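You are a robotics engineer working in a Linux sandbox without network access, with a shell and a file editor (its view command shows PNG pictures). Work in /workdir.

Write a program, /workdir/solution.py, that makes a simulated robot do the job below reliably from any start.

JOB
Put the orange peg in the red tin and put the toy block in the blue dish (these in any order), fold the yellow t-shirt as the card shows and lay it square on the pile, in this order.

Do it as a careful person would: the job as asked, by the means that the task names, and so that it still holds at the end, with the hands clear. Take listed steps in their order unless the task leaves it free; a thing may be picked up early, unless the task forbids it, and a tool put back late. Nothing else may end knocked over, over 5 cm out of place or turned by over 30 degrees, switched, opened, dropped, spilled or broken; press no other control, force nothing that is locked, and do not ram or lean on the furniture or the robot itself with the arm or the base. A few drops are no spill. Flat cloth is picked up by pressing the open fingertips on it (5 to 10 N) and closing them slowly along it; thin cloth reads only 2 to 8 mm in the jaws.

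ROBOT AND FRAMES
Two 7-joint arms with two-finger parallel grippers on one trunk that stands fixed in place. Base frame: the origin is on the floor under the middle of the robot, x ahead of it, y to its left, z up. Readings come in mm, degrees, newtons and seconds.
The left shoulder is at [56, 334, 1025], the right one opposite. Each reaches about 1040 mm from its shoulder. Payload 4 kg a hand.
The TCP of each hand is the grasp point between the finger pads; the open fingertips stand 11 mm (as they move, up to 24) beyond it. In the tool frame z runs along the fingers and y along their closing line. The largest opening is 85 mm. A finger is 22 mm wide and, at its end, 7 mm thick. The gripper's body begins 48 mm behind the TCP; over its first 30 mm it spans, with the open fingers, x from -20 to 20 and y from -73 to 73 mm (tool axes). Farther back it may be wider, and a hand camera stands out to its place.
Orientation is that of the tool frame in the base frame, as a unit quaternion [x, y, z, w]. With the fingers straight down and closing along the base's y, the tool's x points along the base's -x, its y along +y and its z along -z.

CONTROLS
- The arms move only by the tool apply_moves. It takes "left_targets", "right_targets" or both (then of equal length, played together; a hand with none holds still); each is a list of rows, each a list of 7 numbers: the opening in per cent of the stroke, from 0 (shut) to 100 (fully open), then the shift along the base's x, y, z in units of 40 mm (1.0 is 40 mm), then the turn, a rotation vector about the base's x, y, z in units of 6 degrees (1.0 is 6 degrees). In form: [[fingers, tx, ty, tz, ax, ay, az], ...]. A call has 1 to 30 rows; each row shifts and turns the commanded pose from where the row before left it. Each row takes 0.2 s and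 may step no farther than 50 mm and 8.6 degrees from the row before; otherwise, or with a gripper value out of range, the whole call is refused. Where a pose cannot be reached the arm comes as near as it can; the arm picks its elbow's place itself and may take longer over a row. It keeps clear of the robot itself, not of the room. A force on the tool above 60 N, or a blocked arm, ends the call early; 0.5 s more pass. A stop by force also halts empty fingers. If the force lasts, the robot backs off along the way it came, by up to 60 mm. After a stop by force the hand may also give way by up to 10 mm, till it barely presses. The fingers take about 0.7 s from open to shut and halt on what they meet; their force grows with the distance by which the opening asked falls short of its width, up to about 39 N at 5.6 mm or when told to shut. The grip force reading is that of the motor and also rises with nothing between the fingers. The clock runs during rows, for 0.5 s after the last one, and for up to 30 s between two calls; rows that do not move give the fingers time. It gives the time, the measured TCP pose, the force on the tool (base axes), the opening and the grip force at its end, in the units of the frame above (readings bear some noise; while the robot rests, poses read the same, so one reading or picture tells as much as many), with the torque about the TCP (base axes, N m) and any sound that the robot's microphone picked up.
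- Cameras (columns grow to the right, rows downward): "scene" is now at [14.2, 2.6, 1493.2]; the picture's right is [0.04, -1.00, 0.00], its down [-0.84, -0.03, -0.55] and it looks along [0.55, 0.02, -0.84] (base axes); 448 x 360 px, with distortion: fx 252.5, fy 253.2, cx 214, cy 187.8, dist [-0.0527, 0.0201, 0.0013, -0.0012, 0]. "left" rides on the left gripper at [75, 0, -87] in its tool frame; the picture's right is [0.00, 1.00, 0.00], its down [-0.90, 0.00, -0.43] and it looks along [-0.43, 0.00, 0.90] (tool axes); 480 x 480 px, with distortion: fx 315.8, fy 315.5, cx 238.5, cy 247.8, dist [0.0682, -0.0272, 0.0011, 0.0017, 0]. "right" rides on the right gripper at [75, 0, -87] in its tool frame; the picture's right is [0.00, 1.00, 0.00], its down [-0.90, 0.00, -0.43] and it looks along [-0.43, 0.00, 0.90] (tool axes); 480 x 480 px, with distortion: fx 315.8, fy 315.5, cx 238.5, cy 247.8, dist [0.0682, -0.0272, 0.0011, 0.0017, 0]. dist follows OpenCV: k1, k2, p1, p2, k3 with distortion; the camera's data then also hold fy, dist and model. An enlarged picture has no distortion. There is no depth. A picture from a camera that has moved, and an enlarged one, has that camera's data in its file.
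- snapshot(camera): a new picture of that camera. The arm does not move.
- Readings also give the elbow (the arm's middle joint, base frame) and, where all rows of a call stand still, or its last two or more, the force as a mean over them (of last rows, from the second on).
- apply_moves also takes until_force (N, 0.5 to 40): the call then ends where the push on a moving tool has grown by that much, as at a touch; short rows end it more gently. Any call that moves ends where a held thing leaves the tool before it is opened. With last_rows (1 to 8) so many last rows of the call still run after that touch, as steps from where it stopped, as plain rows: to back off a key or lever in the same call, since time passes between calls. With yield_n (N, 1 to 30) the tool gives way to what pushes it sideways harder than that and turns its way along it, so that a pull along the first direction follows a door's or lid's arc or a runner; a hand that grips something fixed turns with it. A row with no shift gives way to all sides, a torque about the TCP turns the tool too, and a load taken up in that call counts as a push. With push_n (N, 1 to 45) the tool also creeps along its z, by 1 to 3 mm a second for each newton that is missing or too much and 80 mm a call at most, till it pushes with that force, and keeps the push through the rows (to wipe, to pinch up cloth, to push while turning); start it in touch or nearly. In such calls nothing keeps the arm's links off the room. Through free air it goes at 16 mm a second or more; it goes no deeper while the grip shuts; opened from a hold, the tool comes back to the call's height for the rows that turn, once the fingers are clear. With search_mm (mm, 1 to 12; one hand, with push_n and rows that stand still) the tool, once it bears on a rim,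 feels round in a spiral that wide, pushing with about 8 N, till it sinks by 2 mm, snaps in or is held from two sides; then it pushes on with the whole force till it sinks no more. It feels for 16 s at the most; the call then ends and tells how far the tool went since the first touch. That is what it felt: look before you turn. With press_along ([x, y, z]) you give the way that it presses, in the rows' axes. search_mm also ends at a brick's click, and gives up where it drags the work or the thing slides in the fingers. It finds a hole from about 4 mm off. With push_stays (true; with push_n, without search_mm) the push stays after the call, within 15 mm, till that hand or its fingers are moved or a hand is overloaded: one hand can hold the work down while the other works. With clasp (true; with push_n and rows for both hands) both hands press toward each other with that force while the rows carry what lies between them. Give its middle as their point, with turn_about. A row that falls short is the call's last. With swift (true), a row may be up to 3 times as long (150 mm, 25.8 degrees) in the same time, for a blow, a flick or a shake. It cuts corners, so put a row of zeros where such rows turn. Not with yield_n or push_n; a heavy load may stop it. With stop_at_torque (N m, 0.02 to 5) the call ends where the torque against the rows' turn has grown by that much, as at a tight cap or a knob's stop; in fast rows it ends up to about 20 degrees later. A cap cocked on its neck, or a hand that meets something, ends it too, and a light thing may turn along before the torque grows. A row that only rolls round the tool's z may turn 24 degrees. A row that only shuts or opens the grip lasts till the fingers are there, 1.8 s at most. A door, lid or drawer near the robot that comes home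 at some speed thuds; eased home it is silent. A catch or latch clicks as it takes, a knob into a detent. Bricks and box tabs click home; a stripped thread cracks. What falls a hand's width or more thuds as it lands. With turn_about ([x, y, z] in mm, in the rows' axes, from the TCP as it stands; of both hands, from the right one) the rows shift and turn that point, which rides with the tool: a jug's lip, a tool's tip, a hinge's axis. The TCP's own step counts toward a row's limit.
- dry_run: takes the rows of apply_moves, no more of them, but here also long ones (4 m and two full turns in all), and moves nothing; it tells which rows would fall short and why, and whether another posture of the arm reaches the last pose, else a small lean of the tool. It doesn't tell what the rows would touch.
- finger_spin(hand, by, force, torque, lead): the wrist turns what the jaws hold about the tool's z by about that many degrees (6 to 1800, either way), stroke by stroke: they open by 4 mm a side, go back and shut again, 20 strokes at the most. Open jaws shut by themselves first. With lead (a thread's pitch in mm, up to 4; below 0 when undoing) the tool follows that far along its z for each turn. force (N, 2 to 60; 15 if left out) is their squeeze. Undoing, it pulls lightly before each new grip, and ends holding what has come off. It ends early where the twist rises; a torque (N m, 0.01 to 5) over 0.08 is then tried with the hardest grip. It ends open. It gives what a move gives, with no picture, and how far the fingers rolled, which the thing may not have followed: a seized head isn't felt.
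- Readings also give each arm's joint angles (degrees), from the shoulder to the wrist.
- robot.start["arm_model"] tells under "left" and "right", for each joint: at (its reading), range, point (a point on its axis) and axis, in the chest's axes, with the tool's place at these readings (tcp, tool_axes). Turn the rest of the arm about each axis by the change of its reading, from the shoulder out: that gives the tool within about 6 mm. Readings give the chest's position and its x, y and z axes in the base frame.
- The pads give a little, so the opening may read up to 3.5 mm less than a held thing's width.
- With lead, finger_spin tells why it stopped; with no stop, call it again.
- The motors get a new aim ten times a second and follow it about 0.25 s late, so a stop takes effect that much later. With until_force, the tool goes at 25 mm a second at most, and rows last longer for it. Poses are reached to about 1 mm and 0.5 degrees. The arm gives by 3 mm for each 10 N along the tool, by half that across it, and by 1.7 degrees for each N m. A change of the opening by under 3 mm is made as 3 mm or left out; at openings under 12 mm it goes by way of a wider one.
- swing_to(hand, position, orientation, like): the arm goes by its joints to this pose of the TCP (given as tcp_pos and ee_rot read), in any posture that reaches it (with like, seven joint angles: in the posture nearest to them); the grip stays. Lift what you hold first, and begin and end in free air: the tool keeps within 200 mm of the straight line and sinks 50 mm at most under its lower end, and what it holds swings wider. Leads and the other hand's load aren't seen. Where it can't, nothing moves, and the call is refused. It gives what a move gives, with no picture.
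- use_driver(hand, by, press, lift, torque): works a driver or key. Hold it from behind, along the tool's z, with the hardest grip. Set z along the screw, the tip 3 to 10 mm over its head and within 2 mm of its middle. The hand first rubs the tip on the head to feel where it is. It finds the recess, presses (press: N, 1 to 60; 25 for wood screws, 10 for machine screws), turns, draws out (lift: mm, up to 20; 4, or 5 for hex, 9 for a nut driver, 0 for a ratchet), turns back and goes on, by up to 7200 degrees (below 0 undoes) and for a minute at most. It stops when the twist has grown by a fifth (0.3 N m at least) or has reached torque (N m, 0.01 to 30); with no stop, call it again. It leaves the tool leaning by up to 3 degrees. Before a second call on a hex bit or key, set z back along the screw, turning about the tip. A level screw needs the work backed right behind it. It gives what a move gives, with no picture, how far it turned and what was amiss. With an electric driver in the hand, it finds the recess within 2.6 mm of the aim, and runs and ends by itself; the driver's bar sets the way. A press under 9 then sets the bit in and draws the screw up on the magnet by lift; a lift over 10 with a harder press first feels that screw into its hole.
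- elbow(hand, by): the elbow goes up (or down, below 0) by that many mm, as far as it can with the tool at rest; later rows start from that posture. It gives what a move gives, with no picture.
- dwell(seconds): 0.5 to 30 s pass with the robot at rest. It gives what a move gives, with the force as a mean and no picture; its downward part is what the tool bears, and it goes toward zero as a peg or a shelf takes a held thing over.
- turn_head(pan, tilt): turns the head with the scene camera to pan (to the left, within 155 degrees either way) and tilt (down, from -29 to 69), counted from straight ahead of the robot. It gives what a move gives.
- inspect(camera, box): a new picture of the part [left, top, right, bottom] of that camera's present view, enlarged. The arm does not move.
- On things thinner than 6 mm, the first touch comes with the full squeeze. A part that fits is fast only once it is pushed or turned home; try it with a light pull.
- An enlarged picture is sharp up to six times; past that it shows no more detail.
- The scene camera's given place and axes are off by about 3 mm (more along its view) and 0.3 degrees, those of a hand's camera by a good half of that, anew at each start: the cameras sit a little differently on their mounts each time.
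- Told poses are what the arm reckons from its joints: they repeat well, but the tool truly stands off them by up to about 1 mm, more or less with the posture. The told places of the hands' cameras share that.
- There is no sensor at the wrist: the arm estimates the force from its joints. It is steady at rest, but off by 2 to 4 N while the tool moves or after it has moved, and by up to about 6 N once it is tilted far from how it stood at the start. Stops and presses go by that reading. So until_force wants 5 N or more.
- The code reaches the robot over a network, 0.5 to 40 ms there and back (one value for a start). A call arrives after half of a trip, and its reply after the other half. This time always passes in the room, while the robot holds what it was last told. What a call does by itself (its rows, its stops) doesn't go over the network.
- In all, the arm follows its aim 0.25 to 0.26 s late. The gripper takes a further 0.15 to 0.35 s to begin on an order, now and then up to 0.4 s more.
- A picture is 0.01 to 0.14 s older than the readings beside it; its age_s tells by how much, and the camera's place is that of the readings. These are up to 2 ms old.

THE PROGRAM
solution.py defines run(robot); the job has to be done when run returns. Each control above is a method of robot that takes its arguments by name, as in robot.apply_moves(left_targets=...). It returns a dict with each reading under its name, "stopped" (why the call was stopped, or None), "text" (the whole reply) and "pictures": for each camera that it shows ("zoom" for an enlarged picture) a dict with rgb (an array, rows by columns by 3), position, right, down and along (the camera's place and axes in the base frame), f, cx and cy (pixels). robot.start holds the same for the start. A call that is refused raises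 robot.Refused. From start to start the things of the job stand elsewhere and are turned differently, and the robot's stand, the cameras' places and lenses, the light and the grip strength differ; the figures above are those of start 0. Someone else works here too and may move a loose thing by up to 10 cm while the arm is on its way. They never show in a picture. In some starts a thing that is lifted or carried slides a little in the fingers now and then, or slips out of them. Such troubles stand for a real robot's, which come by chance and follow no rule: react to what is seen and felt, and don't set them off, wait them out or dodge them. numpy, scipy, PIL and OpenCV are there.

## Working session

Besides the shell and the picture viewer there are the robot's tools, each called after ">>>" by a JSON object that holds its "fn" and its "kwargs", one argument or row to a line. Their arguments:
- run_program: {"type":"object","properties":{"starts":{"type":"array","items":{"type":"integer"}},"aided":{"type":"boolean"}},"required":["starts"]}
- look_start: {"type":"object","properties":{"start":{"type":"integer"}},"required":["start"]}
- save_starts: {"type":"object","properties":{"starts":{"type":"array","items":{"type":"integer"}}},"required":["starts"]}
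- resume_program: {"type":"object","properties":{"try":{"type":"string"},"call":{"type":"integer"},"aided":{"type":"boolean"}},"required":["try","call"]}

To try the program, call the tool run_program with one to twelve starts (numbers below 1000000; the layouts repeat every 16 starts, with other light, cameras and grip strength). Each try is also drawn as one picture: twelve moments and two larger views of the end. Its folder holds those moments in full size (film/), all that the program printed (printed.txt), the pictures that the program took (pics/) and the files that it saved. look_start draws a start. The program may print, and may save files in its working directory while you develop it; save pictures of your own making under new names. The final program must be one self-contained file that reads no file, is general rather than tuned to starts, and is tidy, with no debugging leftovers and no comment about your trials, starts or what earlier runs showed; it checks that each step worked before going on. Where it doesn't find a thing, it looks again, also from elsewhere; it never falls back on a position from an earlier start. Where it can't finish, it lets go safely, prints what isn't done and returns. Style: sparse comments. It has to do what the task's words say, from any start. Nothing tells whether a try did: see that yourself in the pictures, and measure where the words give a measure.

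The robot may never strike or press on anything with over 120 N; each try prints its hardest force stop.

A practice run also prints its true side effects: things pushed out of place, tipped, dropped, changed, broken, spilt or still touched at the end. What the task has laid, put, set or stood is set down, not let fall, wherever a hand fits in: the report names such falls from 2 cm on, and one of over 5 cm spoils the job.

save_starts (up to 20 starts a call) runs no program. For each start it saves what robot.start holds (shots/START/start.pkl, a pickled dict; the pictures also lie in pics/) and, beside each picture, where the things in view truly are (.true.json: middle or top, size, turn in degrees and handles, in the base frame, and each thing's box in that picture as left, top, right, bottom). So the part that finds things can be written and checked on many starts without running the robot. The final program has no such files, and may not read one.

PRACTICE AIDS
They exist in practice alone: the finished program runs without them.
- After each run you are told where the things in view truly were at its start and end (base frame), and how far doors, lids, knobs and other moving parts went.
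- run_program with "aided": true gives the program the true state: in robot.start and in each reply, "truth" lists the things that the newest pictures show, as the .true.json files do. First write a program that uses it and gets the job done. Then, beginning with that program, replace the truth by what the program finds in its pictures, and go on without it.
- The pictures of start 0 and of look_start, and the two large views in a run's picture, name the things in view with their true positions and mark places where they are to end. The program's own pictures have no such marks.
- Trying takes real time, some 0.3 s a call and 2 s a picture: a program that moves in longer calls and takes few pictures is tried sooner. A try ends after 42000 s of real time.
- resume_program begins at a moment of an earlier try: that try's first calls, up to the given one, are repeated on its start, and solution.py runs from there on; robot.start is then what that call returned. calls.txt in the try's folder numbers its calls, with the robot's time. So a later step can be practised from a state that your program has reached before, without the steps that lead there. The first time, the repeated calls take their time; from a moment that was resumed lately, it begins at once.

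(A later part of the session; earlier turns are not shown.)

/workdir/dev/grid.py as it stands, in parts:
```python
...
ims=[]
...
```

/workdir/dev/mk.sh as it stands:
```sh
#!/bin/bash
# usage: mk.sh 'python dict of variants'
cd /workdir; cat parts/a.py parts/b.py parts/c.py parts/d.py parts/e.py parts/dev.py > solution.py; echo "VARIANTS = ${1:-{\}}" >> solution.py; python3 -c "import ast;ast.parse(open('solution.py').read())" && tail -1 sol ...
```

>>> {"fn": "run_program", "kwargs": {
  "starts": [1,17,33,49,65,81,97,113,129,145,161,177]
}}

```text
start 1: the program ran to its end; ended at 208 s after 142 calls; force stops 0; side effects: none; picture: runs/016_start1/film.png
truly, at the start (base frame, mm): orange peg middle [466.0, 226.0, 748.0], turned 7.0 degrees; red tin top [501.0, 402.0, 744.0], turned -116.0 degrees; toy block middle [700.0, -307.0, 756.0], turned -131.0 degrees; blue dish top [695.0, -420.0, 744.0], turned -90.0 degrees; yellow t-shirt middle [625.0, -10.0, 742.0], its own corners (two of the hem, then the upper outer ends) [[420.0, 141.0, 742.0], [420.0, -161.0, 743.0], [726.0, -240.0, 743.0], [726.0, 220.0, 743.0]], the middle of its top edge [805.0, -10.0, 742.0], 100% lying open; folded green t-shirt middle [531.0, -380.0, 791.0], turned -90.0 degrees; folded cream t-shirt middle [532.0, -375.0, 770.0], turned -89.0 degrees; folded blue t-shirt middle [527.0, -381.0, 750.0], turned -91.0 degrees; red tin middle [501.0, 402.0, 760.0], turned -116.0 degrees; blue dish middle [695.0, -420.0, 750.0], turned -90.0 degrees
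truly, at the end (base frame, mm): orange peg middle [502.0, 404.0, 752.0], turned 13.0 degrees; red tin top [501.0, 402.0, 744.0], turned -116.0 degrees; toy block middle [702.0, -419.0, 760.0], turned -98.0 degrees; blue dish top [695.0, -420.0, 744.0], turned -90.0 degrees; yellow t-shirt middle [523.0, 2.0, 753.0], its own corners (two of the hem, then the upper outer ends) [[431.0, 50.0, 746.0], [426.0, -45.0, 748.0], [495.0, 2.0, 753.0], [529.0, -9.0, 745.0]], the middle of its top edge [422.0, 3.0, 742.0], 30% lying open; folded green t-shirt middle [531.0, -380.0, 791.0], turned -90.0 degrees; red tin middle [501.0, 402.0, 760.0], turned -116.0 degrees; folded cream t-shirt middle [532.0, -375.0, 770.0], turned -89.0 degrees; folded blue t-shirt middle [527.0, -381.0, 750.0], turned -91.0 degrees; blue dish middle [695.0, -420.0, 750.0], turned -90.0 degrees

start 17: the program crashed; ended at 129 s after 88 calls; force stops 0; side effects: kt tee is still touched; picture: runs/016_start17/film.png
truly, at the start (base frame, mm): orange peg middle [466.0, 226.0, 748.0], turned 7.0 degrees; red tin top [501.0, 402.0, 744.0], turned -116.0 degrees; toy block middle [700.0, -307.0, 756.0], turned -131.0 degrees; blue dish top [695.0, -420.0, 744.0], turned -90.0 degrees; yellow t-shirt middle [625.0, -10.0, 742.0], its own corners (two of the hem, then the upper outer ends) [[420.0, 141.0, 742.0], [420.0, -161.0, 743.0], [726.0, -240.0, 743.0], [726.0, 220.0, 743.0]], the middle of its top edge [805.0, -10.0, 742.0], 100% lying open; red tin middle [501.0, 402.0, 760.0], turned -116.0 degrees; folded green t-shirt middle [531.0, -380.0, 791.0], turned -90.0 degrees; folded cream t-shirt middle [532.0, -375.0, 770.0], turned -89.0 degrees; folded blue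 t-shirt middle [527.0, -381.0, 750.0], turned -91.0 degrees
truly, at the end (base frame, mm): orange peg middle [502.0, 401.0, 752.0], turned 13.0 degrees; red tin top [501.0, 402.0, 744.0], turned -116.0 degrees; yellow t-shirt middle [560.0, -5.0, 746.0], its own corners (two of the hem, then the upper outer ends) [[756.0, 134.0, 742.0], [728.0, -98.0, 768.0], [530.0, -138.0, 769.0], [460.0, 210.0, 752.0]], the middle of its top edge [382.0, -16.0, 744.0], 85% lying open; folding card middle [955.0, -78.0, 873.0], turned -89.0 degrees; red tin middle [501.0, 402.0, 760.0], turned -116.0 degrees; folded cream t-shirt middle [532.0, -375.0, 770.0], turned -89.0 degrees; blue dish middle [695.0, -420.0, 750.0], turned -90.0 degrees; folded green t-shirt middle [531.0, -380.0, 791.0], turned -90.0 degrees; folded blue t-shirt middle [527.0, -381.0, 750.0], turned -91.0 degrees
Traceback (most recent call last):
  File "solution.py", line 892, in run
    note(rig, f"side {fold_side(rig, shirt, side, K['half'], under)}")
                      ~~~~~~~~~^^^^^^^^^^^^^^^^^^^^^^^^^^^^^^^^^^^^
  File "solution.py", line 731, in fold_side
    fold_over(rig, {hand: p}, eased(p.mirrored(line + K["seam_l"] * out, out, tilt=K["seam_t"])), K["seam_h"], K["seam_s"])
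    ~~~~~~~~~^^^^^^^^^^^^^^^^^^^^^^^^^^^^^^^^^^^^^^^^^^^^^^^^^^^^^^^^^^^^^^^^^^^^^^^^^^^^^^^^^^^^^^^^^^^^^^^^^^^^^^^^^^^^^^
  File "solution.py", line 643, in fold_over
    rig.go(paths, K["fold_step"])
    ~~~~~~^^^^^^^^^^^^^^^^^^^^^^^
  File "solution.py", line 122, in go
    raise Trouble("an arm could not make its move")
<run_path>.Trouble: an arm could not make its move

start 33: the program ran to its end; ended at 179 s after 124 calls; force stops 0; side effects: none; picture: runs/016_start33/film.png
truly, at the start (base frame, mm): orange peg middle [466.0, 226.0, 748.0], turned 7.0 degrees; red tin top [501.0, 402.0, 744.0], turned -116.0 degrees; toy block middle [700.0, -307.0, 756.0], turned -131.0 degrees; blue dish top [695.0, -420.0, 744.0], turned -90.0 degrees; yellow t-shirt middle [625.0, -10.0, 742.0], its own corners (two of the hem, then the upper outer ends) [[420.0, 141.0, 742.0], [420.0, -161.0, 743.0], [726.0, -240.0, 743.0], [726.0, 220.0, 743.0]], the middle of its top edge [805.0, -10.0, 742.0], 100% lying open; folded green t-shirt middle [530.0, -380.0, 791.0], turned -90.0 degrees; folded cream t-shirt middle [532.0, -375.0, 770.0], turned -89.0 degrees; folded blue t-shirt middle [527.0, -381.0, 750.0], turned -91.0 degrees; red tin middle [501.0, 402.0, 760.0], turned -116.0 degrees; blue dish middle [695.0, -420.0, 750.0], turned -90.0 degrees
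truly, at the end (base frame, mm): orange peg middle [503.0, 399.0, 752.0], turned 10.0 degrees; red tin top [501.0, 402.0, 744.0], turned -116.0 degrees; toy block middle [699.0, -422.0, 760.0], turned 172.0 degrees; blue dish top [695.0, -420.0, 744.0], turned -90.0 degrees; yellow t-shirt middle [520.0, -28.0, 749.0], its own corners (two of the hem, then the upper outer ends) [[418.0, 65.0, 745.0], [422.0, -141.0, 754.0], [511.0, -233.0, 750.0], [512.0, -27.0, 752.0]], the middle of its top edge [425.0, -13.0, 742.0], 45% lying open; folded green t-shirt middle [530.0, -380.0, 791.0], turned -90.0 degrees; red tin middle [501.0, 402.0, 760.0], turned -116.0 degrees; folded cream t-shirt middle [532.0, -375.0, 770.0], turned -89.0 degrees; folded blue t-shirt middle [527.0, -381.0, 750.0], turned -91.0 degrees; blue dish middle [695.0, -420.0, 750.0], turned -90.0 degrees

start 49: the program ran to its end; ended at 187 s after 130 calls; force stops 0; side effects: none; picture: runs/016_start49/film.png
truly, at the start (base frame, mm): orange peg middle [466.0, 226.0, 748.0], turned 7.0 degrees; red tin top [501.0, 402.0, 744.0], turned -116.0 degrees; toy block middle [700.0, -307.0, 756.0], turned -131.0 degrees; blue dish top [695.0, -420.0, 744.0], turned -90.0 degrees; yellow t-shirt middle [625.0, -10.0, 742.0], its own corners (two of the hem, then the upper outer ends) [[420.0, 141.0, 742.0], [420.0, -161.0, 743.0], [726.0, -240.0, 743.0], [726.0, 220.0, 743.0]], the middle of its top edge [805.0, -10.0, 742.0], 100% lying open; folded green t-shirt middle [530.0, -380.0, 791.0], turned -90.0 degrees; folded cream t-shirt middle [532.0, -375.0, 770.0], turned -89.0 degrees; red tin middle [501.0, 402.0, 760.0], turned -116.0 degrees; folded blue t-shirt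 middle [527.0, -381.0, 750.0], turned -91.0 degrees; blue dish middle [695.0, -420.0, 750.0], turned -90.0 degrees
truly, at the end (base frame, mm): orange peg middle [503.0, 401.0, 752.0], turned 13.0 degrees; red tin top [501.0, 402.0, 744.0], turned -116.0 degrees; toy block middle [699.0, -419.0, 760.0], turned -98.0 degrees; blue dish top [695.0, -420.0, 744.0], turned -90.0 degrees; yellow t-shirt middle [530.0, -13.0, 753.0], its own corners (two of the hem, then the upper outer ends) [[430.0, 44.0, 759.0], [431.0, -51.0, 759.0], [576.0, -108.0, 769.0], [507.0, -6.0, 745.0]], the middle of its top edge [435.0, -8.0, 742.0], 34% lying open; folded green t-shirt middle [530.0, -380.0, 791.0], turned -90.0 degrees; red tin middle [501.0, 402.0, 760.0], turned -116.0 degrees; folded cream t-shirt middle [532.0, -375.0, 770.0], turned -89.0 degrees; folded blue t-shirt middle [527.0, -381.0, 750.0], turned -91.0 degrees; blue dish middle [695.0, -420.0, 750.0], turned -90.0 degrees

start 65: the program ran to its end; ended at 213 s after 142 calls; force stops 0; side effects: none; picture: runs/016_start65/film.png
truly, at the start (base frame, mm): orange peg middle [466.0, 226.0, 748.0], turned 7.0 degrees; red tin top [501.0, 402.0, 744.0], turned -116.0 degrees; toy block middle [700.0, -307.0, 756.0], turned -131.0 degrees; blue dish top [695.0, -420.0, 744.0], turned -90.0 degrees; yellow t-shirt middle [625.0, -10.0, 742.0], its own corners (two of the hem, then the upper outer ends) [[420.0, 141.0, 742.0], [420.0, -161.0, 743.0], [726.0, -240.0, 743.0], [726.0, 220.0, 743.0]], the middle of its top edge [805.0, -10.0, 742.0], 100% lying open; folded green t-shirt middle [531.0, -380.0, 791.0], turned -90.0 degrees; folded cream t-shirt middle [532.0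, -375.0, 770.0], turned -89.0 degrees; folded blue t-shirt middle [527.0, -381.0, 750.0], turned -91.0 degrees; blue dish middle [695.0, -420.0, 750.0], turned -90.0 degrees; red tin middle [501.0, 402.0, 760.0], turned -116.0 degrees
truly, at the end (base frame, mm): orange peg middle [503.0, 404.0, 752.0], turned 14.0 degrees; red tin top [501.0, 402.0, 744.0], turned -116.0 degrees; toy block middle [699.0, -419.0, 760.0], turned 172.0 degrees; blue dish top [695.0, -420.0, 744.0], turned -90.0 degrees; yellow t-shirt middle [529.0, 6.0, 753.0], its own corners (two of the hem, then the upper outer ends) [[447.0, 49.0, 755.0], [430.0, -39.0, 755.0], [525.0, 66.0, 759.0], [511.0, -51.0, 750.0]], the middle of its top edge [422.0, -5.0, 742.0], 28% lying open; folded green t-shirt middle [531.0, -380.0, 791.0], turned -90.0 degrees; red tin middle [501.0, 402.0, 760.0], turned -116.0 degrees; folded cream t-shirt middle [532.0, -375.0, 770.0], turned -89.0 degrees; folded blue t-shirt middle [527.0, -381.0, 750.0], turned -91.0 degrees; blue dish middle [695.0, -420.0, 750.0], turned -90.0 degrees

start 81: the program ran to its end; ended at 213 s after 142 calls; force stops 0; side effects: none; picture: runs/016_start81/film.png
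truly, at the start (base frame, mm): orange peg middle [466.0, 226.0, 748.0], turned 7.0 degrees; red tin top [501.0, 402.0, 744.0], turned -116.0 degrees; toy block middle [700.0, -307.0, 756.0], turned -131.0 degrees; blue dish top [695.0, -420.0, 744.0], turned -90.0 degrees; yellow t-shirt middle [625.0, -10.0, 742.0], its own corners (two of the hem, then the upper outer ends) [[420.0, 141.0, 742.0], [420.0, -161.0, 743.0], [726.0, -240.0, 743.0], [726.0, 220.0, 743.0]], the middle of its top edge [805.0, -10.0, 742.0], 100% lying open; folded green t-shirt middle [531.0, -380.0, 791.0], turned -90.0 degrees; folded cream t-shirt middle [532.0, -375.0, 770.0], turned -89.0 degrees; red tin middle [501.0, 402.0, 760.0], turned -116.0 degrees; folded blue t-shirt middle [527.0, -381.0, 750.0], turned -91.0 degrees; blue dish middle [695.0, -420.0, 750.0], turned -90.0 degrees
truly, at the end (base frame, mm): orange peg middle [502.0, 401.0, 752.0], turned 12.0 degrees; red tin top [501.0, 402.0, 744.0], turned -116.0 degrees; toy block middle [696.0, -419.0, 760.0], turned -98.0 degrees; blue dish top [695.0, -420.0, 744.0], turned -90.0 degrees; yellow t-shirt middle [523.0, 2.0, 753.0], its own corners (two of the hem, then the upper outer ends) [[419.0, 58.0, 745.0], [426.0, -48.0, 746.0], [491.0, 22.0, 762.0], [513.0, -16.0, 757.0]], the middle of its top edge [431.0, 5.0, 742.0], 29% lying open; folded green t-shirt middle [531.0, -380.0, 791.0], turned -90.0 degrees; red tin middle [501.0, 402.0, 760.0], turned -116.0 degrees; folded cream t-shirt middle [532.0, -375.0, 770.0], turned -89.0 degrees; folded blue t-shirt middle [527.0, -381.0, 750.0], turned -91.0 degrees; blue dish middle [695.0, -420.0, 750.0], turned -90.0 degrees

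start 97: the program crashed; ended at 194 s after 134 calls; force stops 0; side effects: kt tee is still touched; picture: runs/016_start97/film.png
truly, at the start (base frame, mm): orange peg middle [466.0, 226.0, 748.0], turned 7.0 degrees; red tin top [501.0, 402.0, 744.0], turned -116.0 degrees; toy block middle [700.0, -307.0, 756.0], turned -131.0 degrees; blue dish top [695.0, -420.0, 744.0], turned -90.0 degrees; yellow t-shirt middle [625.0, -10.0, 742.0], its own corners (two of the hem, then the upper outer ends) [[420.0, 141.0, 742.0], [420.0, -161.0, 743.0], [726.0, -240.0, 743.0], [726.0, 220.0, 743.0]], the middle of its top edge [805.0, -10.0, 742.0], 100% lying open; folded green t-shirt middle [530.0, -380.0, 791.0], turned -90.0 degrees; folded cream t-shirt middle [532.0, -375.0, 770.0], turned -89.0 degrees; folded blue t-shirt middle [527.0, -381.0, 750.0], turned -91.0 degrees; red tin middle [501.0, 402.0, 760.0], turned -116.0 degrees; blue dish middle [695.0, -420.0, 750.0], turned -90.0 degrees
truly, at the end (base frame, mm): orange peg middle [503.0, 402.0, 752.0], turned 12.0 degrees; red tin top [501.0, 402.0, 744.0], turned -116.0 degrees; toy block middle [697.0, -421.0, 760.0], turned 172.0 degrees; blue dish top [695.0, -420.0, 744.0], turned -90.0 degrees; yellow t-shirt middle [589.0, 20.0, 760.0], its own corners (two of the hem, then the upper outer ends) [[745.0, 71.0, 866.0], [759.0, 27.0, 775.0], [542.0, 23.0, 788.0], [513.0, 0.0, 758.0]], the middle of its top edge [422.0, 0.0, 742.0], 50% lying open; folding card middle [955.0, -78.0, 873.0], turned -89.0 degrees; blue dish middle [695.0, -420.0, 750.0], turned -90.0 degrees; folded cream t-shirt middle [532.0, -375.0, 770.0], turned -89.0 degrees; folded green t-shirt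 middle [530.0, -380.0, 791.0], turned -90.0 degrees; folded blue t-shirt middle [527.0, -381.0, 750.0], turned -91.0 degrees; red tin middle [501.0, 402.0, 760.0], turned -116.0 degrees
Traceback (most recent call last):
  File "solution.py", line 896, in run
    rig.park()
    ~~~~~~~~^^
  File "solution.py", line 150, in park
    self.travel(goals)
    ~~~~~~~~~~~^^^^^^^
  File "solution.py", line 144, in travel
    self.go(paths)
    ~~~~~~~^^^^^^^
  File "solution.py", line 122, in go
    raise Trouble("an arm could not make its move")
<run_path>.Trouble: an arm could not make its move

start 113: the program ran to its end; ended at 172 s after 118 calls; force stops 0; side effects: none; picture: runs/016_start113/film.png
truly, at the start (base frame, mm): orange peg middle [466.0, 226.0, 748.0], turned 7.0 degrees; red tin top [501.0, 402.0, 744.0], turned -116.0 degrees; toy block middle [700.0, -307.0, 756.0], turned -131.0 degrees; blue dish top [695.0, -420.0, 744.0], turned -90.0 degrees; yellow t-shirt middle [625.0, -10.0, 742.0], its own corners (two of the hem, then the upper outer ends) [[420.0, 141.0, 742.0], [420.0, -161.0, 743.0], [726.0, -240.0, 743.0], [726.0, 220.0, 743.0]], the middle of its top edge [805.0, -10.0, 742.0], 100% lying open; folded green t-shirt middle [530.0, -380.0, 791.0], turned -90.0 degrees; folded cream t-shirt middle [532.0, -375.0, 770.0], turned -89.0 degrees; folded blue t-shirt middle [527.0, -381.0, 750.0], turned -91.0 degrees; red tin middle [501.0, 402.0, 760.0], turned -116.0 degrees; blue dish middle [695.0, -420.0, 750.0], turned -90.0 degrees
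truly, at the end (base frame, mm): orange peg middle [502.0, 401.0, 752.0], turned 9.0 degrees; red tin top [501.0, 402.0, 744.0], turned -116.0 degrees; toy block middle [699.0, -419.0, 760.0], turned 172.0 degrees; blue dish top [695.0, -420.0, 744.0], turned -90.0 degrees; yellow t-shirt middle [520.0, 2.0, 754.0], its own corners (two of the hem, then the upper outer ends) [[417.0, 108.0, 742.0], [418.0, -91.0, 742.0], [534.0, -11.0, 773.0], [541.0, 24.0, 768.0]], the middle of its top edge [421.0, 1.0, 742.0], 33% lying open; folded green t-shirt middle [530.0, -380.0, 791.0], turned -90.0 degrees; red tin middle [501.0, 402.0, 760.0], turned -116.0 degrees; folded cream t-shirt middle [532.0, -375.0, 770.0], turned -89.0 degrees; folded blue t-shirt middle [527.0, -381.0, 750.0], turned -91.0 degrees; blue dish middle [695.0, -420.0, 750.0], turned -90.0 degrees

start 129: the program ran to its end; ended at 170 s after 118 calls; force stops 0; side effects: none; picture: runs/016_start129/film.png
truly, at the start (base frame, mm): orange peg middle [466.0, 226.0, 748.0], turned 7.0 degrees; red tin top [501.0, 402.0, 744.0], turned -116.0 degrees; toy block middle [700.0, -307.0, 756.0], turned -131.0 degrees; blue dish top [695.0, -420.0, 744.0], turned -90.0 degrees; yellow t-shirt middle [625.0, -10.0, 742.0], its own corners (two of the hem, then the upper outer ends) [[420.0, 141.0, 742.0], [420.0, -161.0, 743.0], [726.0, -240.0, 743.0], [726.0, 220.0, 743.0]], the middle of its top edge [805.0, -10.0, 742.0], 100% lying open; folded green t-shirt middle [530.0, -380.0, 791.0], turned -90.0 degrees; folded cream t-shirt middle [532.0, -375.0, 770.0], turned -89.0 degrees; red tin middle [501.0, 402.0, 760.0], turned -116.0 degrees; folded blue t-shirt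 middle [527.0, -381.0, 750.0], turned -91.0 degrees
truly, at the end (base frame, mm): orange peg middle [501.0, 401.0, 752.0], turned 12.0 degrees; red tin top [501.0, 402.0, 744.0], turned -116.0 degrees; toy block middle [702.0, -420.0, 760.0], turned 172.0 degrees; blue dish top [695.0, -420.0, 744.0], turned -90.0 degrees; yellow t-shirt middle [531.0, -2.0, 754.0], its own corners (two of the hem, then the upper outer ends) [[428.0, 109.0, 751.0], [426.0, -113.0, 744.0], [570.0, -20.0, 772.0], [530.0, -3.0, 764.0]], the middle of its top edge [429.0, -9.0, 742.0], 33% lying open; folded green t-shirt middle [530.0, -380.0, 791.0], turned -90.0 degrees; red tin middle [501.0, 402.0, 760.0], turned -116.0 degrees; folded cream t-shirt middle [532.0, -375.0, 770.0], turned -89.0 degrees; folded blue t-shirt middle [527.0, -381.0, 750.0], turned -91.0 degrees; blue dish middle [695.0, -420.0, 750.0], turned -90.0 degrees

start 145: the program ran to its end; ended at 174 s after 118 calls; force stops 0; side effects: none; picture: runs/016_start145/film.png
truly, at the start (base frame, mm): orange peg middle [466.0, 226.0, 748.0], turned 7.0 degrees; red tin top [501.0, 402.0, 744.0], turned -116.0 degrees; toy block middle [700.0, -307.0, 756.0], turned -131.0 degrees; blue dish top [695.0, -420.0, 744.0], turned -90.0 degrees; yellow t-shirt middle [625.0, -10.0, 742.0], its own corners (two of the hem, then the upper outer ends) [[420.0, 141.0, 742.0], [420.0, -161.0, 743.0], [726.0, -240.0, 743.0], [726.0, 220.0, 743.0]], the middle of its top edge [805.0, -10.0, 742.0], 100% lying open; folded green t-shirt middle [530.0, -380.0, 791.0], turned -90.0 degrees; folded cream t-shirt middle [532.0, -375.0, 770.0], turned -89.0 degrees; folded blue t-shirt middle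 [527.0, -381.0, 750.0], turned -91.0 degrees; red tin middle [501.0, 402.0, 760.0], turned -116.0 degrees; blue dish middle [695.0, -420.0, 750.0], turned -90.0 degrees
truly, at the end (base frame, mm): orange peg middle [502.0, 400.0, 752.0], turned 13.0 degrees; red tin top [501.0, 402.0, 744.0], turned -116.0 degrees; toy block middle [701.0, -422.0, 760.0], turned 172.0 degrees; blue dish top [695.0, -420.0, 744.0], turned -90.0 degrees; yellow t-shirt middle [520.0, 17.0, 756.0], its own corners (two of the hem, then the upper outer ends) [[487.0, 111.0, 761.0], [450.0, -70.0, 773.0], [467.0, 38.0, 756.0], [471.0, -19.0, 745.0]], the middle of its top edge [415.0, 8.0, 743.0], 33% lying open; folded green t-shirt middle [530.0, -380.0, 791.0], turned -90.0 degrees; red tin middle [501.0, 402.0, 760.0], turned -116.0 degrees; folded cream t-shirt middle [532.0, -375.0, 770.0], turned -89.0 degrees; folded blue t-shirt middle [527.0, -381.0, 750.0], turned -91.0 degrees; blue dish middle [695.0, -420.0, 750.0], turned -90.0 degrees

start 161: the program ran to its end; ended at 210 s after 142 calls; force stops 0; side effects: none; picture: runs/016_start161/film.png
truly, at the start (base frame, mm): orange peg middle [466.0, 226.0, 748.0], turned 7.0 degrees; red tin top [501.0, 402.0, 744.0], turned -116.0 degrees; toy block middle [700.0, -307.0, 756.0], turned -131.0 degrees; blue dish top [695.0, -420.0, 744.0], turned -90.0 degrees; yellow t-shirt middle [625.0, -10.0, 742.0], its own corners (two of the hem, then the upper outer ends) [[420.0, 141.0, 742.0], [420.0, -161.0, 743.0], [726.0, -240.0, 743.0], [726.0, 220.0, 743.0]], the middle of its top edge [805.0, -10.0, 742.0], 100% lying open; folded green t-shirt middle [531.0, -380.0, 791.0], turned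 -90.0 degrees; folded cream t-shirt middle [532.0, -375.0, 770.0], turned -89.0 degrees; folded blue t-shirt middle [527.0, -381.0, 750.0], turned -91.0 degrees; red tin middle [501.0, 402.0, 760.0], turned -116.0 degrees; blue dish middle [695.0, -420.0, 750.0], turned -90.0 degrees
truly, at the end (base frame, mm): orange peg middle [502.0, 403.0, 752.0], turned 13.0 degrees; red tin top [501.0, 402.0, 744.0], turned -116.0 degrees; toy block middle [698.0, -418.0, 760.0], turned 172.0 degrees; blue dish top [695.0, -420.0, 744.0], turned -90.0 degrees; yellow t-shirt middle [526.0, 6.0, 754.0], its own corners (two of the hem, then the upper outer ends) [[428.0, 67.0, 745.0], [441.0, -40.0, 747.0], [506.0, 11.0, 767.0], [517.0, 3.0, 759.0]], the middle of its top edge [426.0, 4.0, 742.0], 30% lying open; folded green t-shirt middle [531.0, -380.0, 791.0], turned -90.0 degrees; red tin middle [501.0, 402.0, 760.0], turned -116.0 degrees; folded cream t-shirt middle [532.0, -375.0, 770.0], turned -89.0 degrees; folded blue t-shirt middle [527.0, -381.0, 750.0], turned -91.0 degrees; blue dish middle [695.0, -420.0, 750.0], turned -90.0 degrees

start 177: the program ran to its end; ended at 180 s after 124 calls; force stops 0; side effects: none; picture: runs/016_start177/film.png
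truly, at the start (base frame, mm): orange peg middle [466.0, 226.0, 748.0], turned 7.0 degrees; red tin top [501.0, 402.0, 744.0], turned -116.0 degrees; toy block middle [700.0, -307.0, 756.0], turned -131.0 degrees; blue dish top [695.0, -420.0, 744.0], turned -90.0 degrees; yellow t-shirt middle [625.0, -10.0, 742.0], its own corners (two of the hem, then the upper outer ends) [[420.0, 141.0, 742.0], [420.0, -161.0, 743.0], [726.0, -240.0, 743.0], [726.0, 220.0, 743.0]], the middle of its top edge [805.0, -10.0, 742.0], 100% lying open; folded green t-shirt middle [530.0, -380.0, 791.0], turned -90.0 degrees; folded cream t-shirt middle [532.0, -375.0, 770.0], turned -89.0 degrees; folded blue t-shirt middle [527.0, -381.0, 750.0], turned -91.0 degrees; red tin middle [501.0, 402.0, 760.0], turned -116.0 degrees; blue dish middle [695.0, -420.0, 750.0], turned -90.0 degrees
truly, at the end (base frame, mm): orange peg middle [505.0, 402.0, 752.0], turned 13.0 degrees; red tin top [501.0, 402.0, 744.0], turned -116.0 degrees; toy block middle [700.0, -419.0, 760.0], turned 172.0 degrees; blue dish top [695.0, -420.0, 744.0], turned -90.0 degrees; yellow t-shirt middle [509.0, -16.0, 751.0], its own corners (two of the hem, then the upper outer ends) [[422.0, 39.0, 745.0], [437.0, -131.0, 773.0], [475.0, -211.0, 749.0], [487.0, 11.0, 745.0]], the middle of its top edge [405.0, 15.0, 742.0], 42% lying open; folded green t-shirt middle [530.0, -380.0, 791.0], turned -90.0 degrees; red tin middle [501.0, 402.0, 760.0], turned -116.0 degrees; folded cream t-shirt middle [532.0, -375.0, 770.0], turned -89.0 degrees; folded blue t-shirt middle [527.0, -381.0, 750.0], turned -91.0 degrees; blue dish middle [695.0, -420.0, 750.0], turned -90.0 degrees
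```

```bash
cd /workdir; for s in 1 17 33 49 65 97 177; do echo == $s; grep -v -E '^(picked|set|offset|down|pile)' runs/016_start$s/log.txt | sed -E 's/ t=[0-9.]+ rt=[0-9]+ +/ /; s/array//g; s/np.float64//g' | tail -n +6 | cut -c1-210 | grep -v -E '^(side True|hem True)' | ( [ $s = 1 ] && cat || grep -E '!!|False|w0\.|STOP' ); done; python3 dev/grid.py 016 zoom -2 4 400 0.1,0.1,0.9,1
```

```text
== 1
low | l [453, 128, 749] F[2, -1, 2] w3.2 | r [453, -128, 748] F[-1, 3, 3] w3.2
flip True | l [473, 129, 858] F[0, 0, 2] w14.0 | r [473, -129, 858] F[1, 2, 1] w14.0
shirt Shirt(hem=([765.23,   1.62, 743.  ]), axis=([-1.,  0.,  0.]), scale=([0.98, 0.96]), match=(0.9464919809494959), face_up=np.False_) 
shut | l [731, 130, 744] F[-1, 3, 8] w2.5
over | l [729, 54, 754] F[0, -1, 2] w2.5
shut | l [550, 170, 744] F[0, 2, 8] w2.8
over | l [497, -2, 751] F[1, 0, 2] w2.5
shut | r [730, -124, 744] F[2, -2, 9] w2.0
over | r [729, -54, 752] F[0, 2, 2] w2.5
shut | r [516, -165, 742] F[1, 0, 6] w2.0
over | r [498, 6, 757] F[1, 1, -1] w2.0
strip Box(middle=([566.81,   1.47, 746.  ]), axis=([ 1.  , -0.04,  0.  ]), length=396.43194580078125, width=191.0912322998047) | r [587, -90, 917] F[0, 3, 3] w12.8
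shut | l [743, 59, 749] F[1, 0, 7] w2.8 | r [742, -64, 749] F[1, 1, 6] w3.2
slant 8 draw [47.23 -1.75  0.  ] | l [741, 59, 754] F[0, 0, 2] w2.8 | r [740, -64, 756] F[0, 2, 4] w3.2
over | l [451, 71, 767] F[0, 0, 2] w2.8 | r [442, -56, 769] F[0, 3, 4] w2.8
== 17
shirt Shirt(hem=([757.16,  -8.14, 743.  ]), axis=([-1.  ,  0.03,  0.  ]), scale=([0.98, 0.97]), match=(0.949586015003256), face_up=np.False_) 
shut | l [726, 116, 744] F[0, 4, 6] w0.0
side False | l [724, 114, 748] F[1, 2, -1] w0.0
shut | l [724, 114, 748] F[0, 1, 0] w0.0 | r [716, -146, 744] F[1, -3, 9] w2.0
!! right hand out of reach, approached as far as the arm can: row 7 (row 7: the arm would meet the other arm; short by 5.0 mm and 1.0 degrees) q[[36, 65, 19, 45, 0, 64, -29]] | l [725, 114, 748] F[0, 1, 0] w0.0
== 33
shirt Shirt(hem=([756.97,   5.91, 743.  ]), axis=([-1., -0.,  0.]), scale=([0.98, 0.98]), match=(0.9702280422632888), face_up=np.False_) 
shut | r [675, -134, 743] F[-1, -3, 7] w0.0
side False | r [673, -134, 748] F[1, 0, -2] w0.0
strip Box(middle=([562.49, -50.59, 746.  ]), axis=([1.  , 0.01, 0.  ]), length=400.9815673828125, width=305.4611511230469) | r [582, -90, 918] F[1, 0, 0] w0.0
== 49
shirt Shirt(hem=([777.49,   3.47, 743.  ]), axis=([-1., -0.,  0.]), scale=([0.97, 0.97]), match=(0.9483214980169777), face_up=np.False_) 
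side False 
== 65
shirt Shirt(hem=([766.78,   6.39, 743.  ]), axis=([-1., -0.,  0.]), scale=([0.98, 0.97]), match=(0.9648903702845989), face_up=np.False_) 
== 97
shirt Shirt(hem=([756.93,   8.3 , 743.  ]), axis=([-1.  , -0.03,  0.  ]), scale=([0.95, 0.97]), match=(0.9615071352213531), face_up=np.False_) 
shut | l [746, 76, 751] F[1, 2, 7] w3.0 | r [752, -46, 750] F[4, 0, 8] w0.0
hem False | l [744, 77, 756] F[-2, 1, 2] w3.0 | r [750, -47, 754] F[1, -1, 1] w0.0
!!  q[[4, 62, 0, 46, -40, 70, 90], [4, 63, -6, 43, -33, 68, 85]] STOP stopped in row 3 (right hand): the held thing left the tool; the commanded pose is now the measured  | l [744, 77, 862] F[-2, 2, 0] w3.0 | r
== 177
shirt Shirt(hem=([743.7 ,  -2.96, 743.  ]), axis=([-1.  ,  0.02,  0.  ]), scale=([0.99, 0.98]), match=(0.9628471598608912), face_up=np.False_) 
shut | r [677, -124, 743] F[-1, -3, 8] w0.5
side False | r [675, -122, 746] F[0, 0, 0] w0.5
strip Box(middle=([564.1 , -44.71, 746.  ]), axis=([1.  , 0.02, 0.  ]), length=386.2142639160156, width=309.47320556640625) | r [578, -90, 919] F[-1, -2, 0] w0.5
```

View /tmp/a.png

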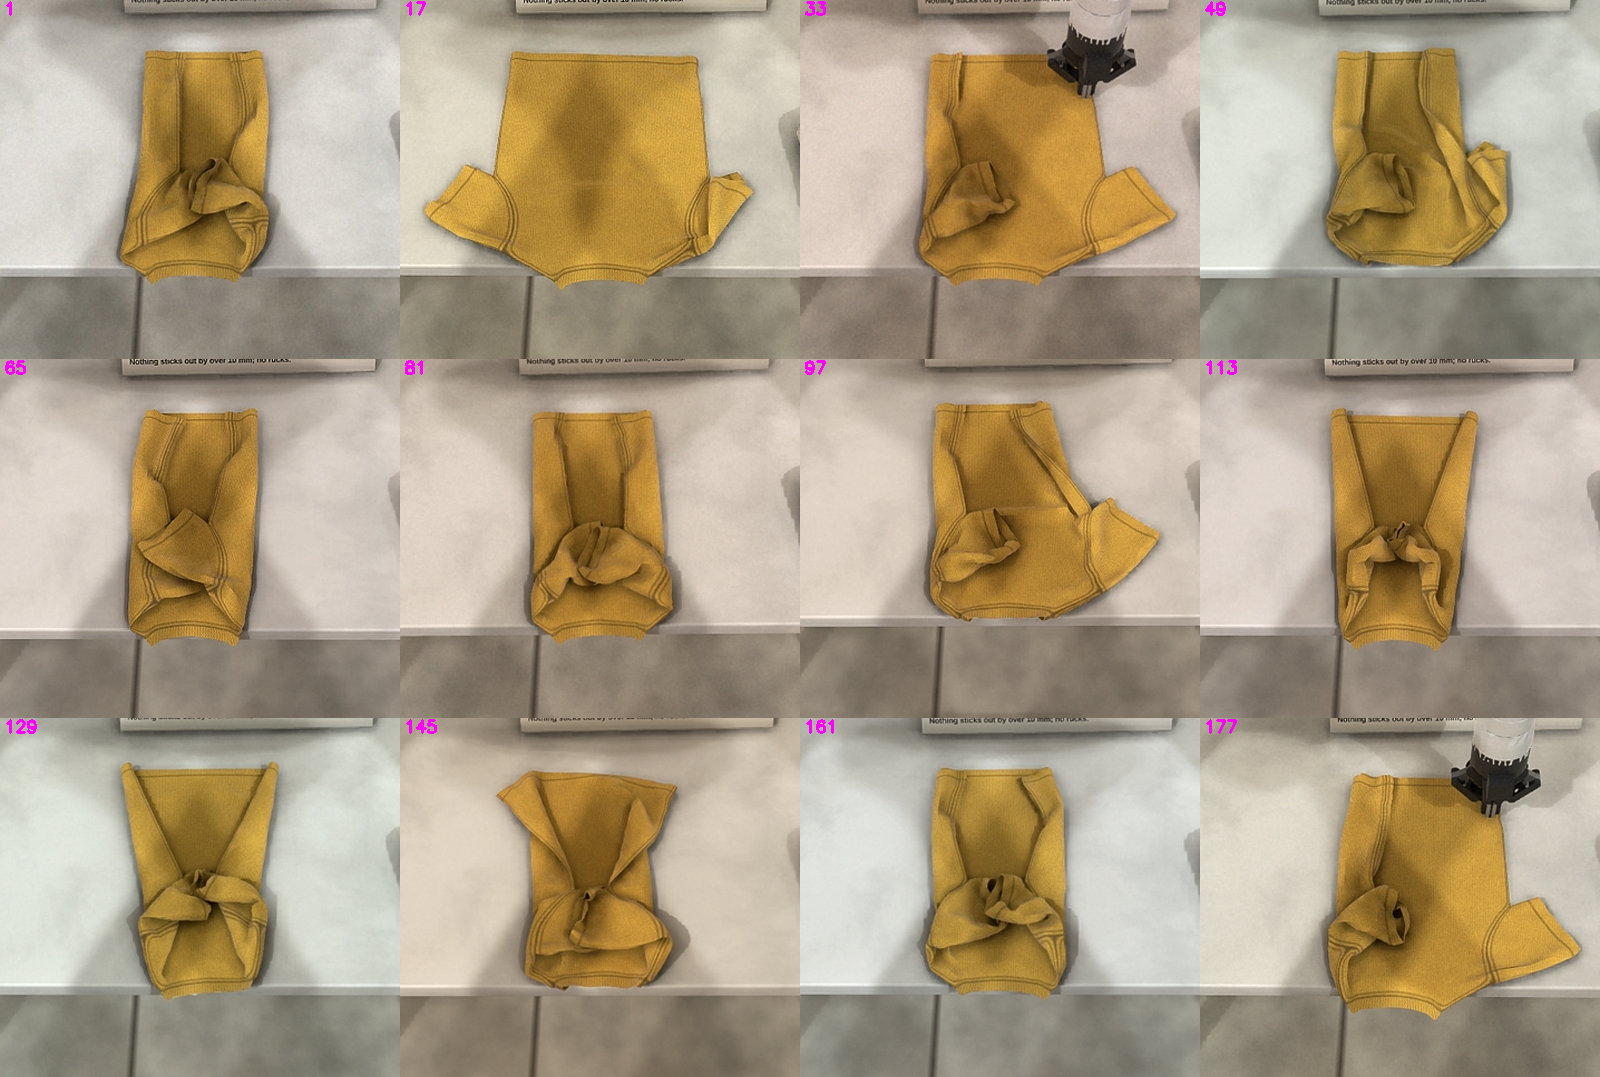

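```bash
cd /workdir; ls runs/016_start1/pics | grep png | tr '\n' ' '; python3 dev/grid.py 016_start1,016_start65,016_start81,016_start113 zoom -6,-5,-4,-3,-1 5 340 0.05,0.1,0.95,1
```

```text
000_left.png 000_right.png 000_scene.png 002_scene.png 009_zoom.png 010_zoom.png 011_zoom.png 013_left.png 017_left.png 025_left.png 035_left.png 036_left.png 039_zoom.png 040_zoom.png 042_right.png 046_right.png 054_right.png 064_right.png 065_right.png 068_zoom.png 069_zoom.png 073_left.png 074_right.png 087_zoom.png 091_left.png 098_left.png 103_zoom.png 107_left.png 114_left.png 118_zoom.png 122_right.png 129_right.png 134_zoom.png 137_right.png 144_right.png 149_zoom.png 151_right.png 161_scene.png 163_left.png 164_right.png 169_zoom.png 
```

View /tmp/a.png

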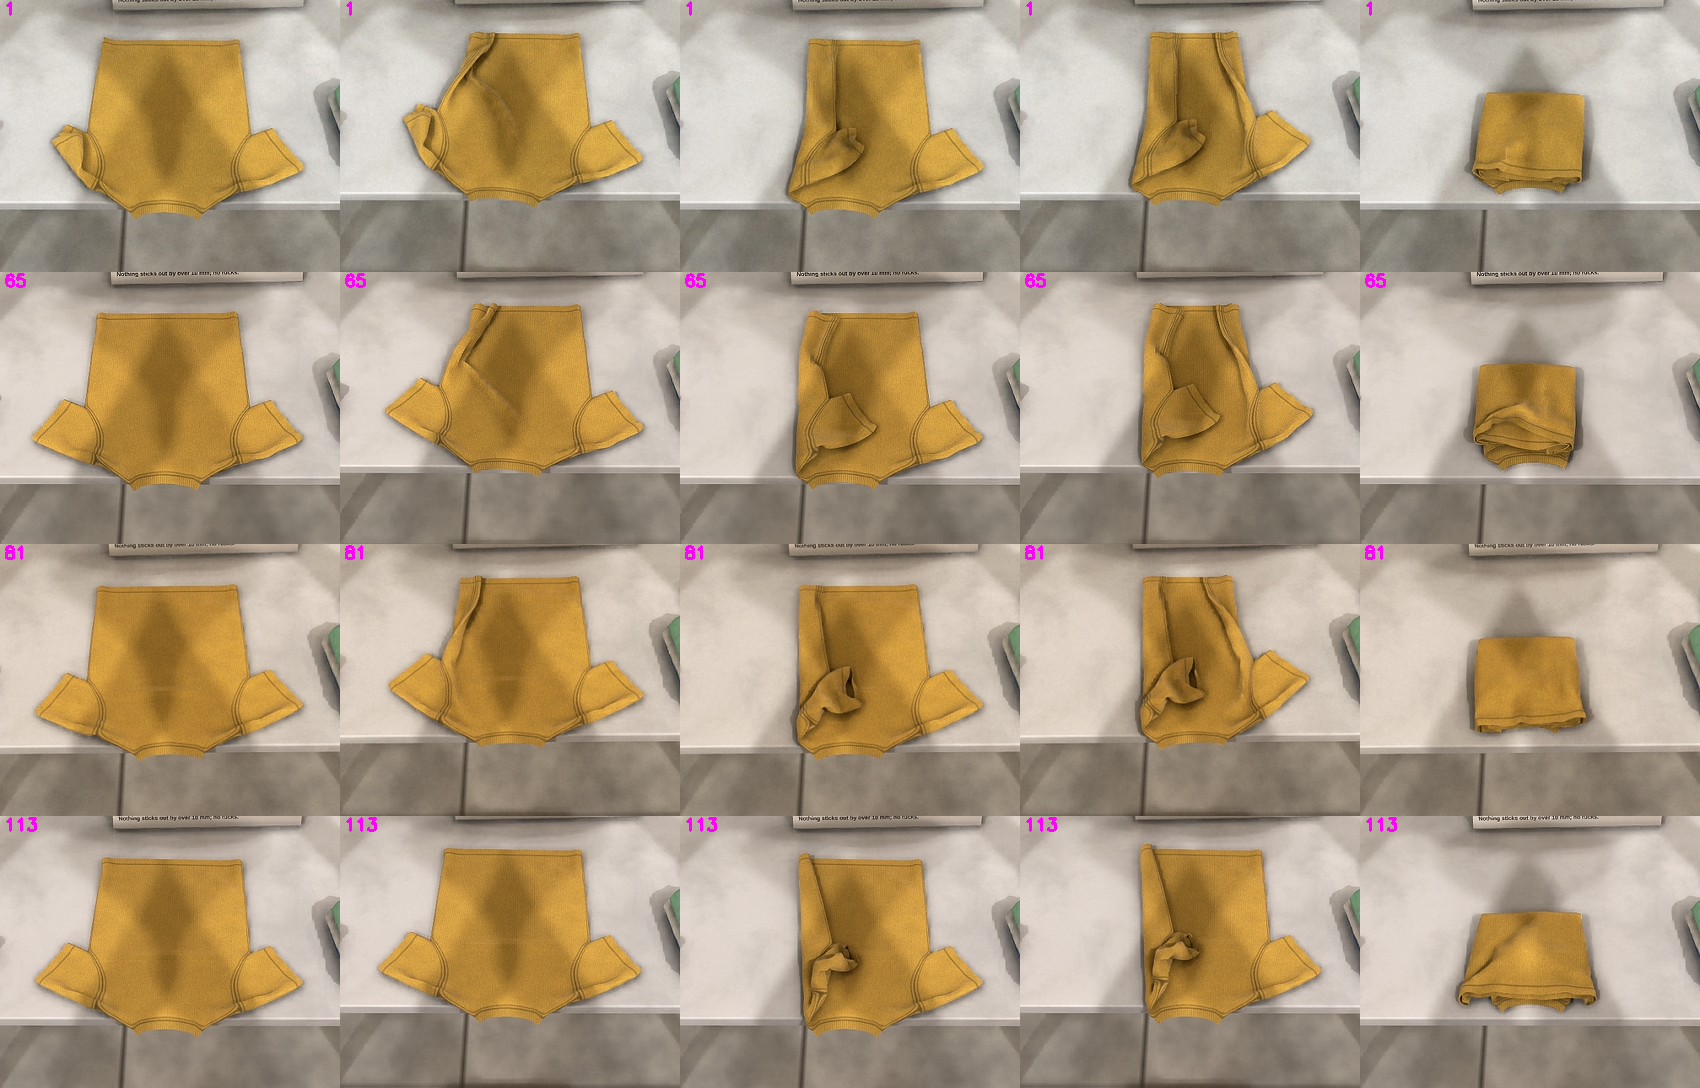

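```bash
cd /workdir; for s in 1 17 33 177 65 81 97; do echo == $s; grep -E '^(offset|down|shut|shirt)' runs/016_start$s/log.txt | sed -E 's/ t=[0-9.]+ rt=[0-9]+ +/ /; s/array//g; s/np.float64//g; s/ F\[[-0-9]+, [-0-9]+,/ F/g' | tail -n +7 | grep -v ^shirt| sed -E 's/^(offset [-0-9.None]+).*/\1/' | tr '\n' ' ' | cut -c1-620; echo; done
cat > dev/pk.py <<'E'
import sys,glob,cv2,numpy as np
# usage: pk.py width cols run:pattern:index ...
W,cols=int(sys.argv[1]),int(sys.argv[2]); ims=[]
for a in sys.argv[3:]:
    r,pat,idx=a.split(':'); fs=sorted(glob.glob(f'/workdir/runs/{r}/pics/*{pat}*.png'))
    for i in idx.split(','):
        f=fs[int(i)]; im=cv2.imread(f); im=cv2.convertScaleAbs(im,alpha=min(2,225/max(1,np.percentile(im[...,2],97))))
        im=cv2.resize(im,(W,int(W*im.shape[0]/im.shape[1])),interpolation=cv2.INTER_CUBIC); cv2.putText(im,r.split('start')[-1]+' '+f.split('/')[-1][:-4],(4,14),0,0.5,(255,0,255),2); ims.append(im)
H=max(i.shape[0] for i in ims); ims=[cv2.copyMakeBorder(i,0,H-i.shape[0],0,0,0) for i in ims]
while len(ims)%cols: ims.append(ims[0]*0)
cv2.imwrite('/tmp/a.png',np.vstack([np.hstack(ims[i:i+cols]) for i in range(0,len(ims),cols)]))
E
python3 dev/grid.py 016 zoom 7 6 280 0,0.1,1,0.9
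```

```text
== 1
offset -0.5 down | l [730, 141, 744] F 8] w25.2 shut | l [731, 130, 744] F 8] w2.5 offset -4.5 down | l [556, 180, 743] F 8] w26.5 shut | l [550, 170, 744] F 8] w2.8 offset -3.5 down | r [729, -135, 744] F 6] w25.2 shut | r [730, -124, 744] F 9] w2.0 offset -6.5 down | r [523, -174, 741] F 7] w26.5 shut | r [516, -165, 742] F 6] w2.0 down | l [757, 60, 749] F 5] w30.8 | r [756, -67, 749] F 4] w30.0 shut | l [743, 59, 749] F 7] w2.8 | r [742, -64, 749] F 6] w3.2 

== 17
offset -8.5 down | l [725, 127, 743] F 7] w25.1 shut | l [726, 116, 744] F 6] w0.0 offset 9.5 down | l [724, 114, 748] F 0] w0.0 | r [716, -158, 744] F 7] w24.8 shut | l [724, 114, 748] F 0] w0.0 | r [716, -146, 744] F 9] w2.0 

== 33
offset -9.5 down | l [671, 138, 742] F 7] w25.3 shut | l [672, 127, 743] F 8] w1.9 offset -10.5 down | l [524, 189, 742] F 8] w26.2 shut | l [519, 179, 742] F 6] w1.9 offset 8.5 down | r [675, -146, 743] F 6] w25.6 shut | r [675, -134, 743] F 7] w0.0 down | l [755, 73, 749] F 3] w30.1 | r [756, -119, 747] F 5] w30.1 shut | l [742, 70, 750] F 5] w2.9 | r [743, -116, 748] F 7] w2.6 

== 177
offset 6.5 down | l [682, 147, 743] F 8] w25.2 shut | l [683, 136, 743] F 7] w2.3 offset 6.5 down | l [527, 182, 741] F 7] w30.4 shut | l [518, 173, 742] F 6] w2.3 offset -10.5 down | r [676, -133, 743] F 8] w25.2 shut | r [677, -124, 743] F 8] w0.5 down | l [752, 56, 749] F 3] w29.9 | r [742, -111, 747] F 7] w30.4 shut | l [739, 51, 750] F 3] w2.9 | r [731, -105, 748] F 7] w2.3 

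== 65
offset 1.5 down | l [728, 144, 744] F 9] w34.0 shut | l [729, 129, 745] F 9] w3.2 offset -1.5 down | l [524, 210, 743] F 8] w26.4 shut | l [518, 200, 743] F 5] w2.0 offset -0.5 down | r [729, -130, 742] F 7] w34.4 shut | r [730, -115, 744] F 7] w2.8 offset -3.5 down | r [515, -188, 742] F 7] w26.8 shut | r [509, -179, 742] F 8] w1.6 down | l [757, 50, 751] F 6] w30.0 | r [758, -49, 749] F 4] w30.0 shut | l [744, 48, 752] F 9] w3.2 | r [745, -46, 750] F 8] w4.8 

== 81
offset -8.5 down | l [719, 142, 744] F 7] w24.9 shut | l [720, 130, 744] F 8] w2.1 offset -3.5 down | l [520, 187, 742] F 7] w26.0 shut | l [512, 176, 742] F 7] w2.5 offset 5.5 down | r [727, -140, 744] F 7] w24.9 shut | r [728, -129, 744] F 7] w2.1 offset -1.5 down | r [535, -174, 742] F 8] w26.0 shut | r [527, -166, 742] F 8] w2.1 down | l [758, 70, 749] F 6] w30.8 | r [757, -59, 749] F 6] w30.0 shut | l [746, 68, 750] F 6] w2.9 | r [743, -57, 750] F 5] w2.9 

== 97
offset -7.5 down | l [719, 141, 745] F 7] w25.2 shut | l [720, 130, 745] F 7] w1.9 offset -4.5 down | l [522, 192, 742] F 9] w25.9 shut | l [515, 182, 743] F 8] w1.9 offset 3.5 down | r [726, -137, 744] F 7] w25.2 shut | r [727, -126, 744] F 8] w1.9 offset -0.5 down | r [539, -178, 742] F 7] w26.3 shut | r [532, -169, 742] F 8] w1.9 down | l [759, 78, 750] F 5] w30.0 | r [765, -49, 749] F 6] w30.0 shut | l [746, 76, 751] F 7] w3.0 | r [752, -46, 750] F 8] w0.0 
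```

View /tmp/a.png

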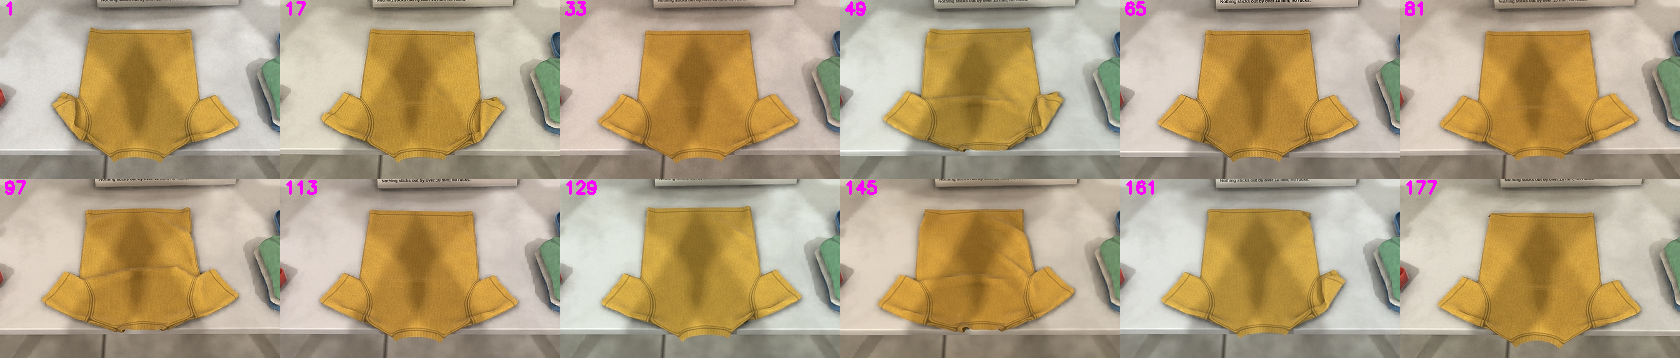

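```bash
cd /workdir; for s in 1 17 33 49 65 81 97 113 129 145 161 177; do echo -n "$s: "; grep -o 'edge [0-9.]*' runs/016_start$s/log.txt | tr '\n' ' '; grep -E '^(offset)' runs/016_start$s/log.txt | head -2 | cut -d' ' -f2 | tr '\n' ' '; grep '^low' runs/016_start$s/log.txt | sed -E 's/ t=[0-9.]+ rt=[0-9]+ +/ /; s/ F\[[^]]*\]//g'; done; cat dev/mk.sh | tail -1; grep -n "def take" -A32 parts/d.py | head -3
```

```text
1: edge 396.0 1.5 -0.5 low | l [453, 128, 749] w3.2 | r [453, -128, 748] w3.2
17: edge 392.0 -1.5 9.5 low | l [447, 131, 748] w4.0 | r [446, -132, 748] w4.0
33: edge 392.0 -0.5 9.5 low | l [447, 131, 748] w3.8 | r [448, -131, 749] w3.5
49: edge 399.0 -5.5 -2.5 low | l [458, 127, 750] w2.8 | r [459, -127, 749] w3.6
65: edge 402.0 2.5 0.5 low | l [459, 130, 749] w2.8 | r [458, -129, 749] w3.2
81: edge 395.0 0.5 5.5 low | l [452, 129, 749] w2.9 | r [452, -130, 749] w2.9
97: edge 391.0 3.5 9.5 low | l [446, 131, 749] w3.0 | r [446, -132, 749] w3.3
113: edge 393.0 7.5 6.5 low | l [450, 131, 749] w2.7 | r [449, -131, 749] w2.7
129: edge 397.0 -7.5 -4.5 low | l [455, 127, 749] w2.8 | r [456, -126, 748] w3.7
145: edge 396.0 -3.5 2.5 low | l [454, 128, 748] w3.0 | r [457, -128, 747] w2.7
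161: edge 397.0 1.5 3.5 low | l [458, 129, 750] w2.8 | r [459, -129, 748] w2.8
177: edge 388.0 11.5 3.5 low | l [439, 134, 749] w3.1 | r [439, -134, 748] w2.9
cd /workdir; cat parts/a.py parts/b.py parts/c.py parts/d.py parts/e.py parts/dev.py > solution.py; echo "VARIANTS = ${1:-{\}}" >> solution.py; python3 -c "import ast;ast.parse(open('solution.py').read())" && tail -1 solution.py
47:def take(rig, pinches, refine=True):
48-    """Pinch the cloth's edge with each hand; True if all of them have it."""
49-    gaps = {hand: p.depth + 8 for hand, p in pinches.items()}
```

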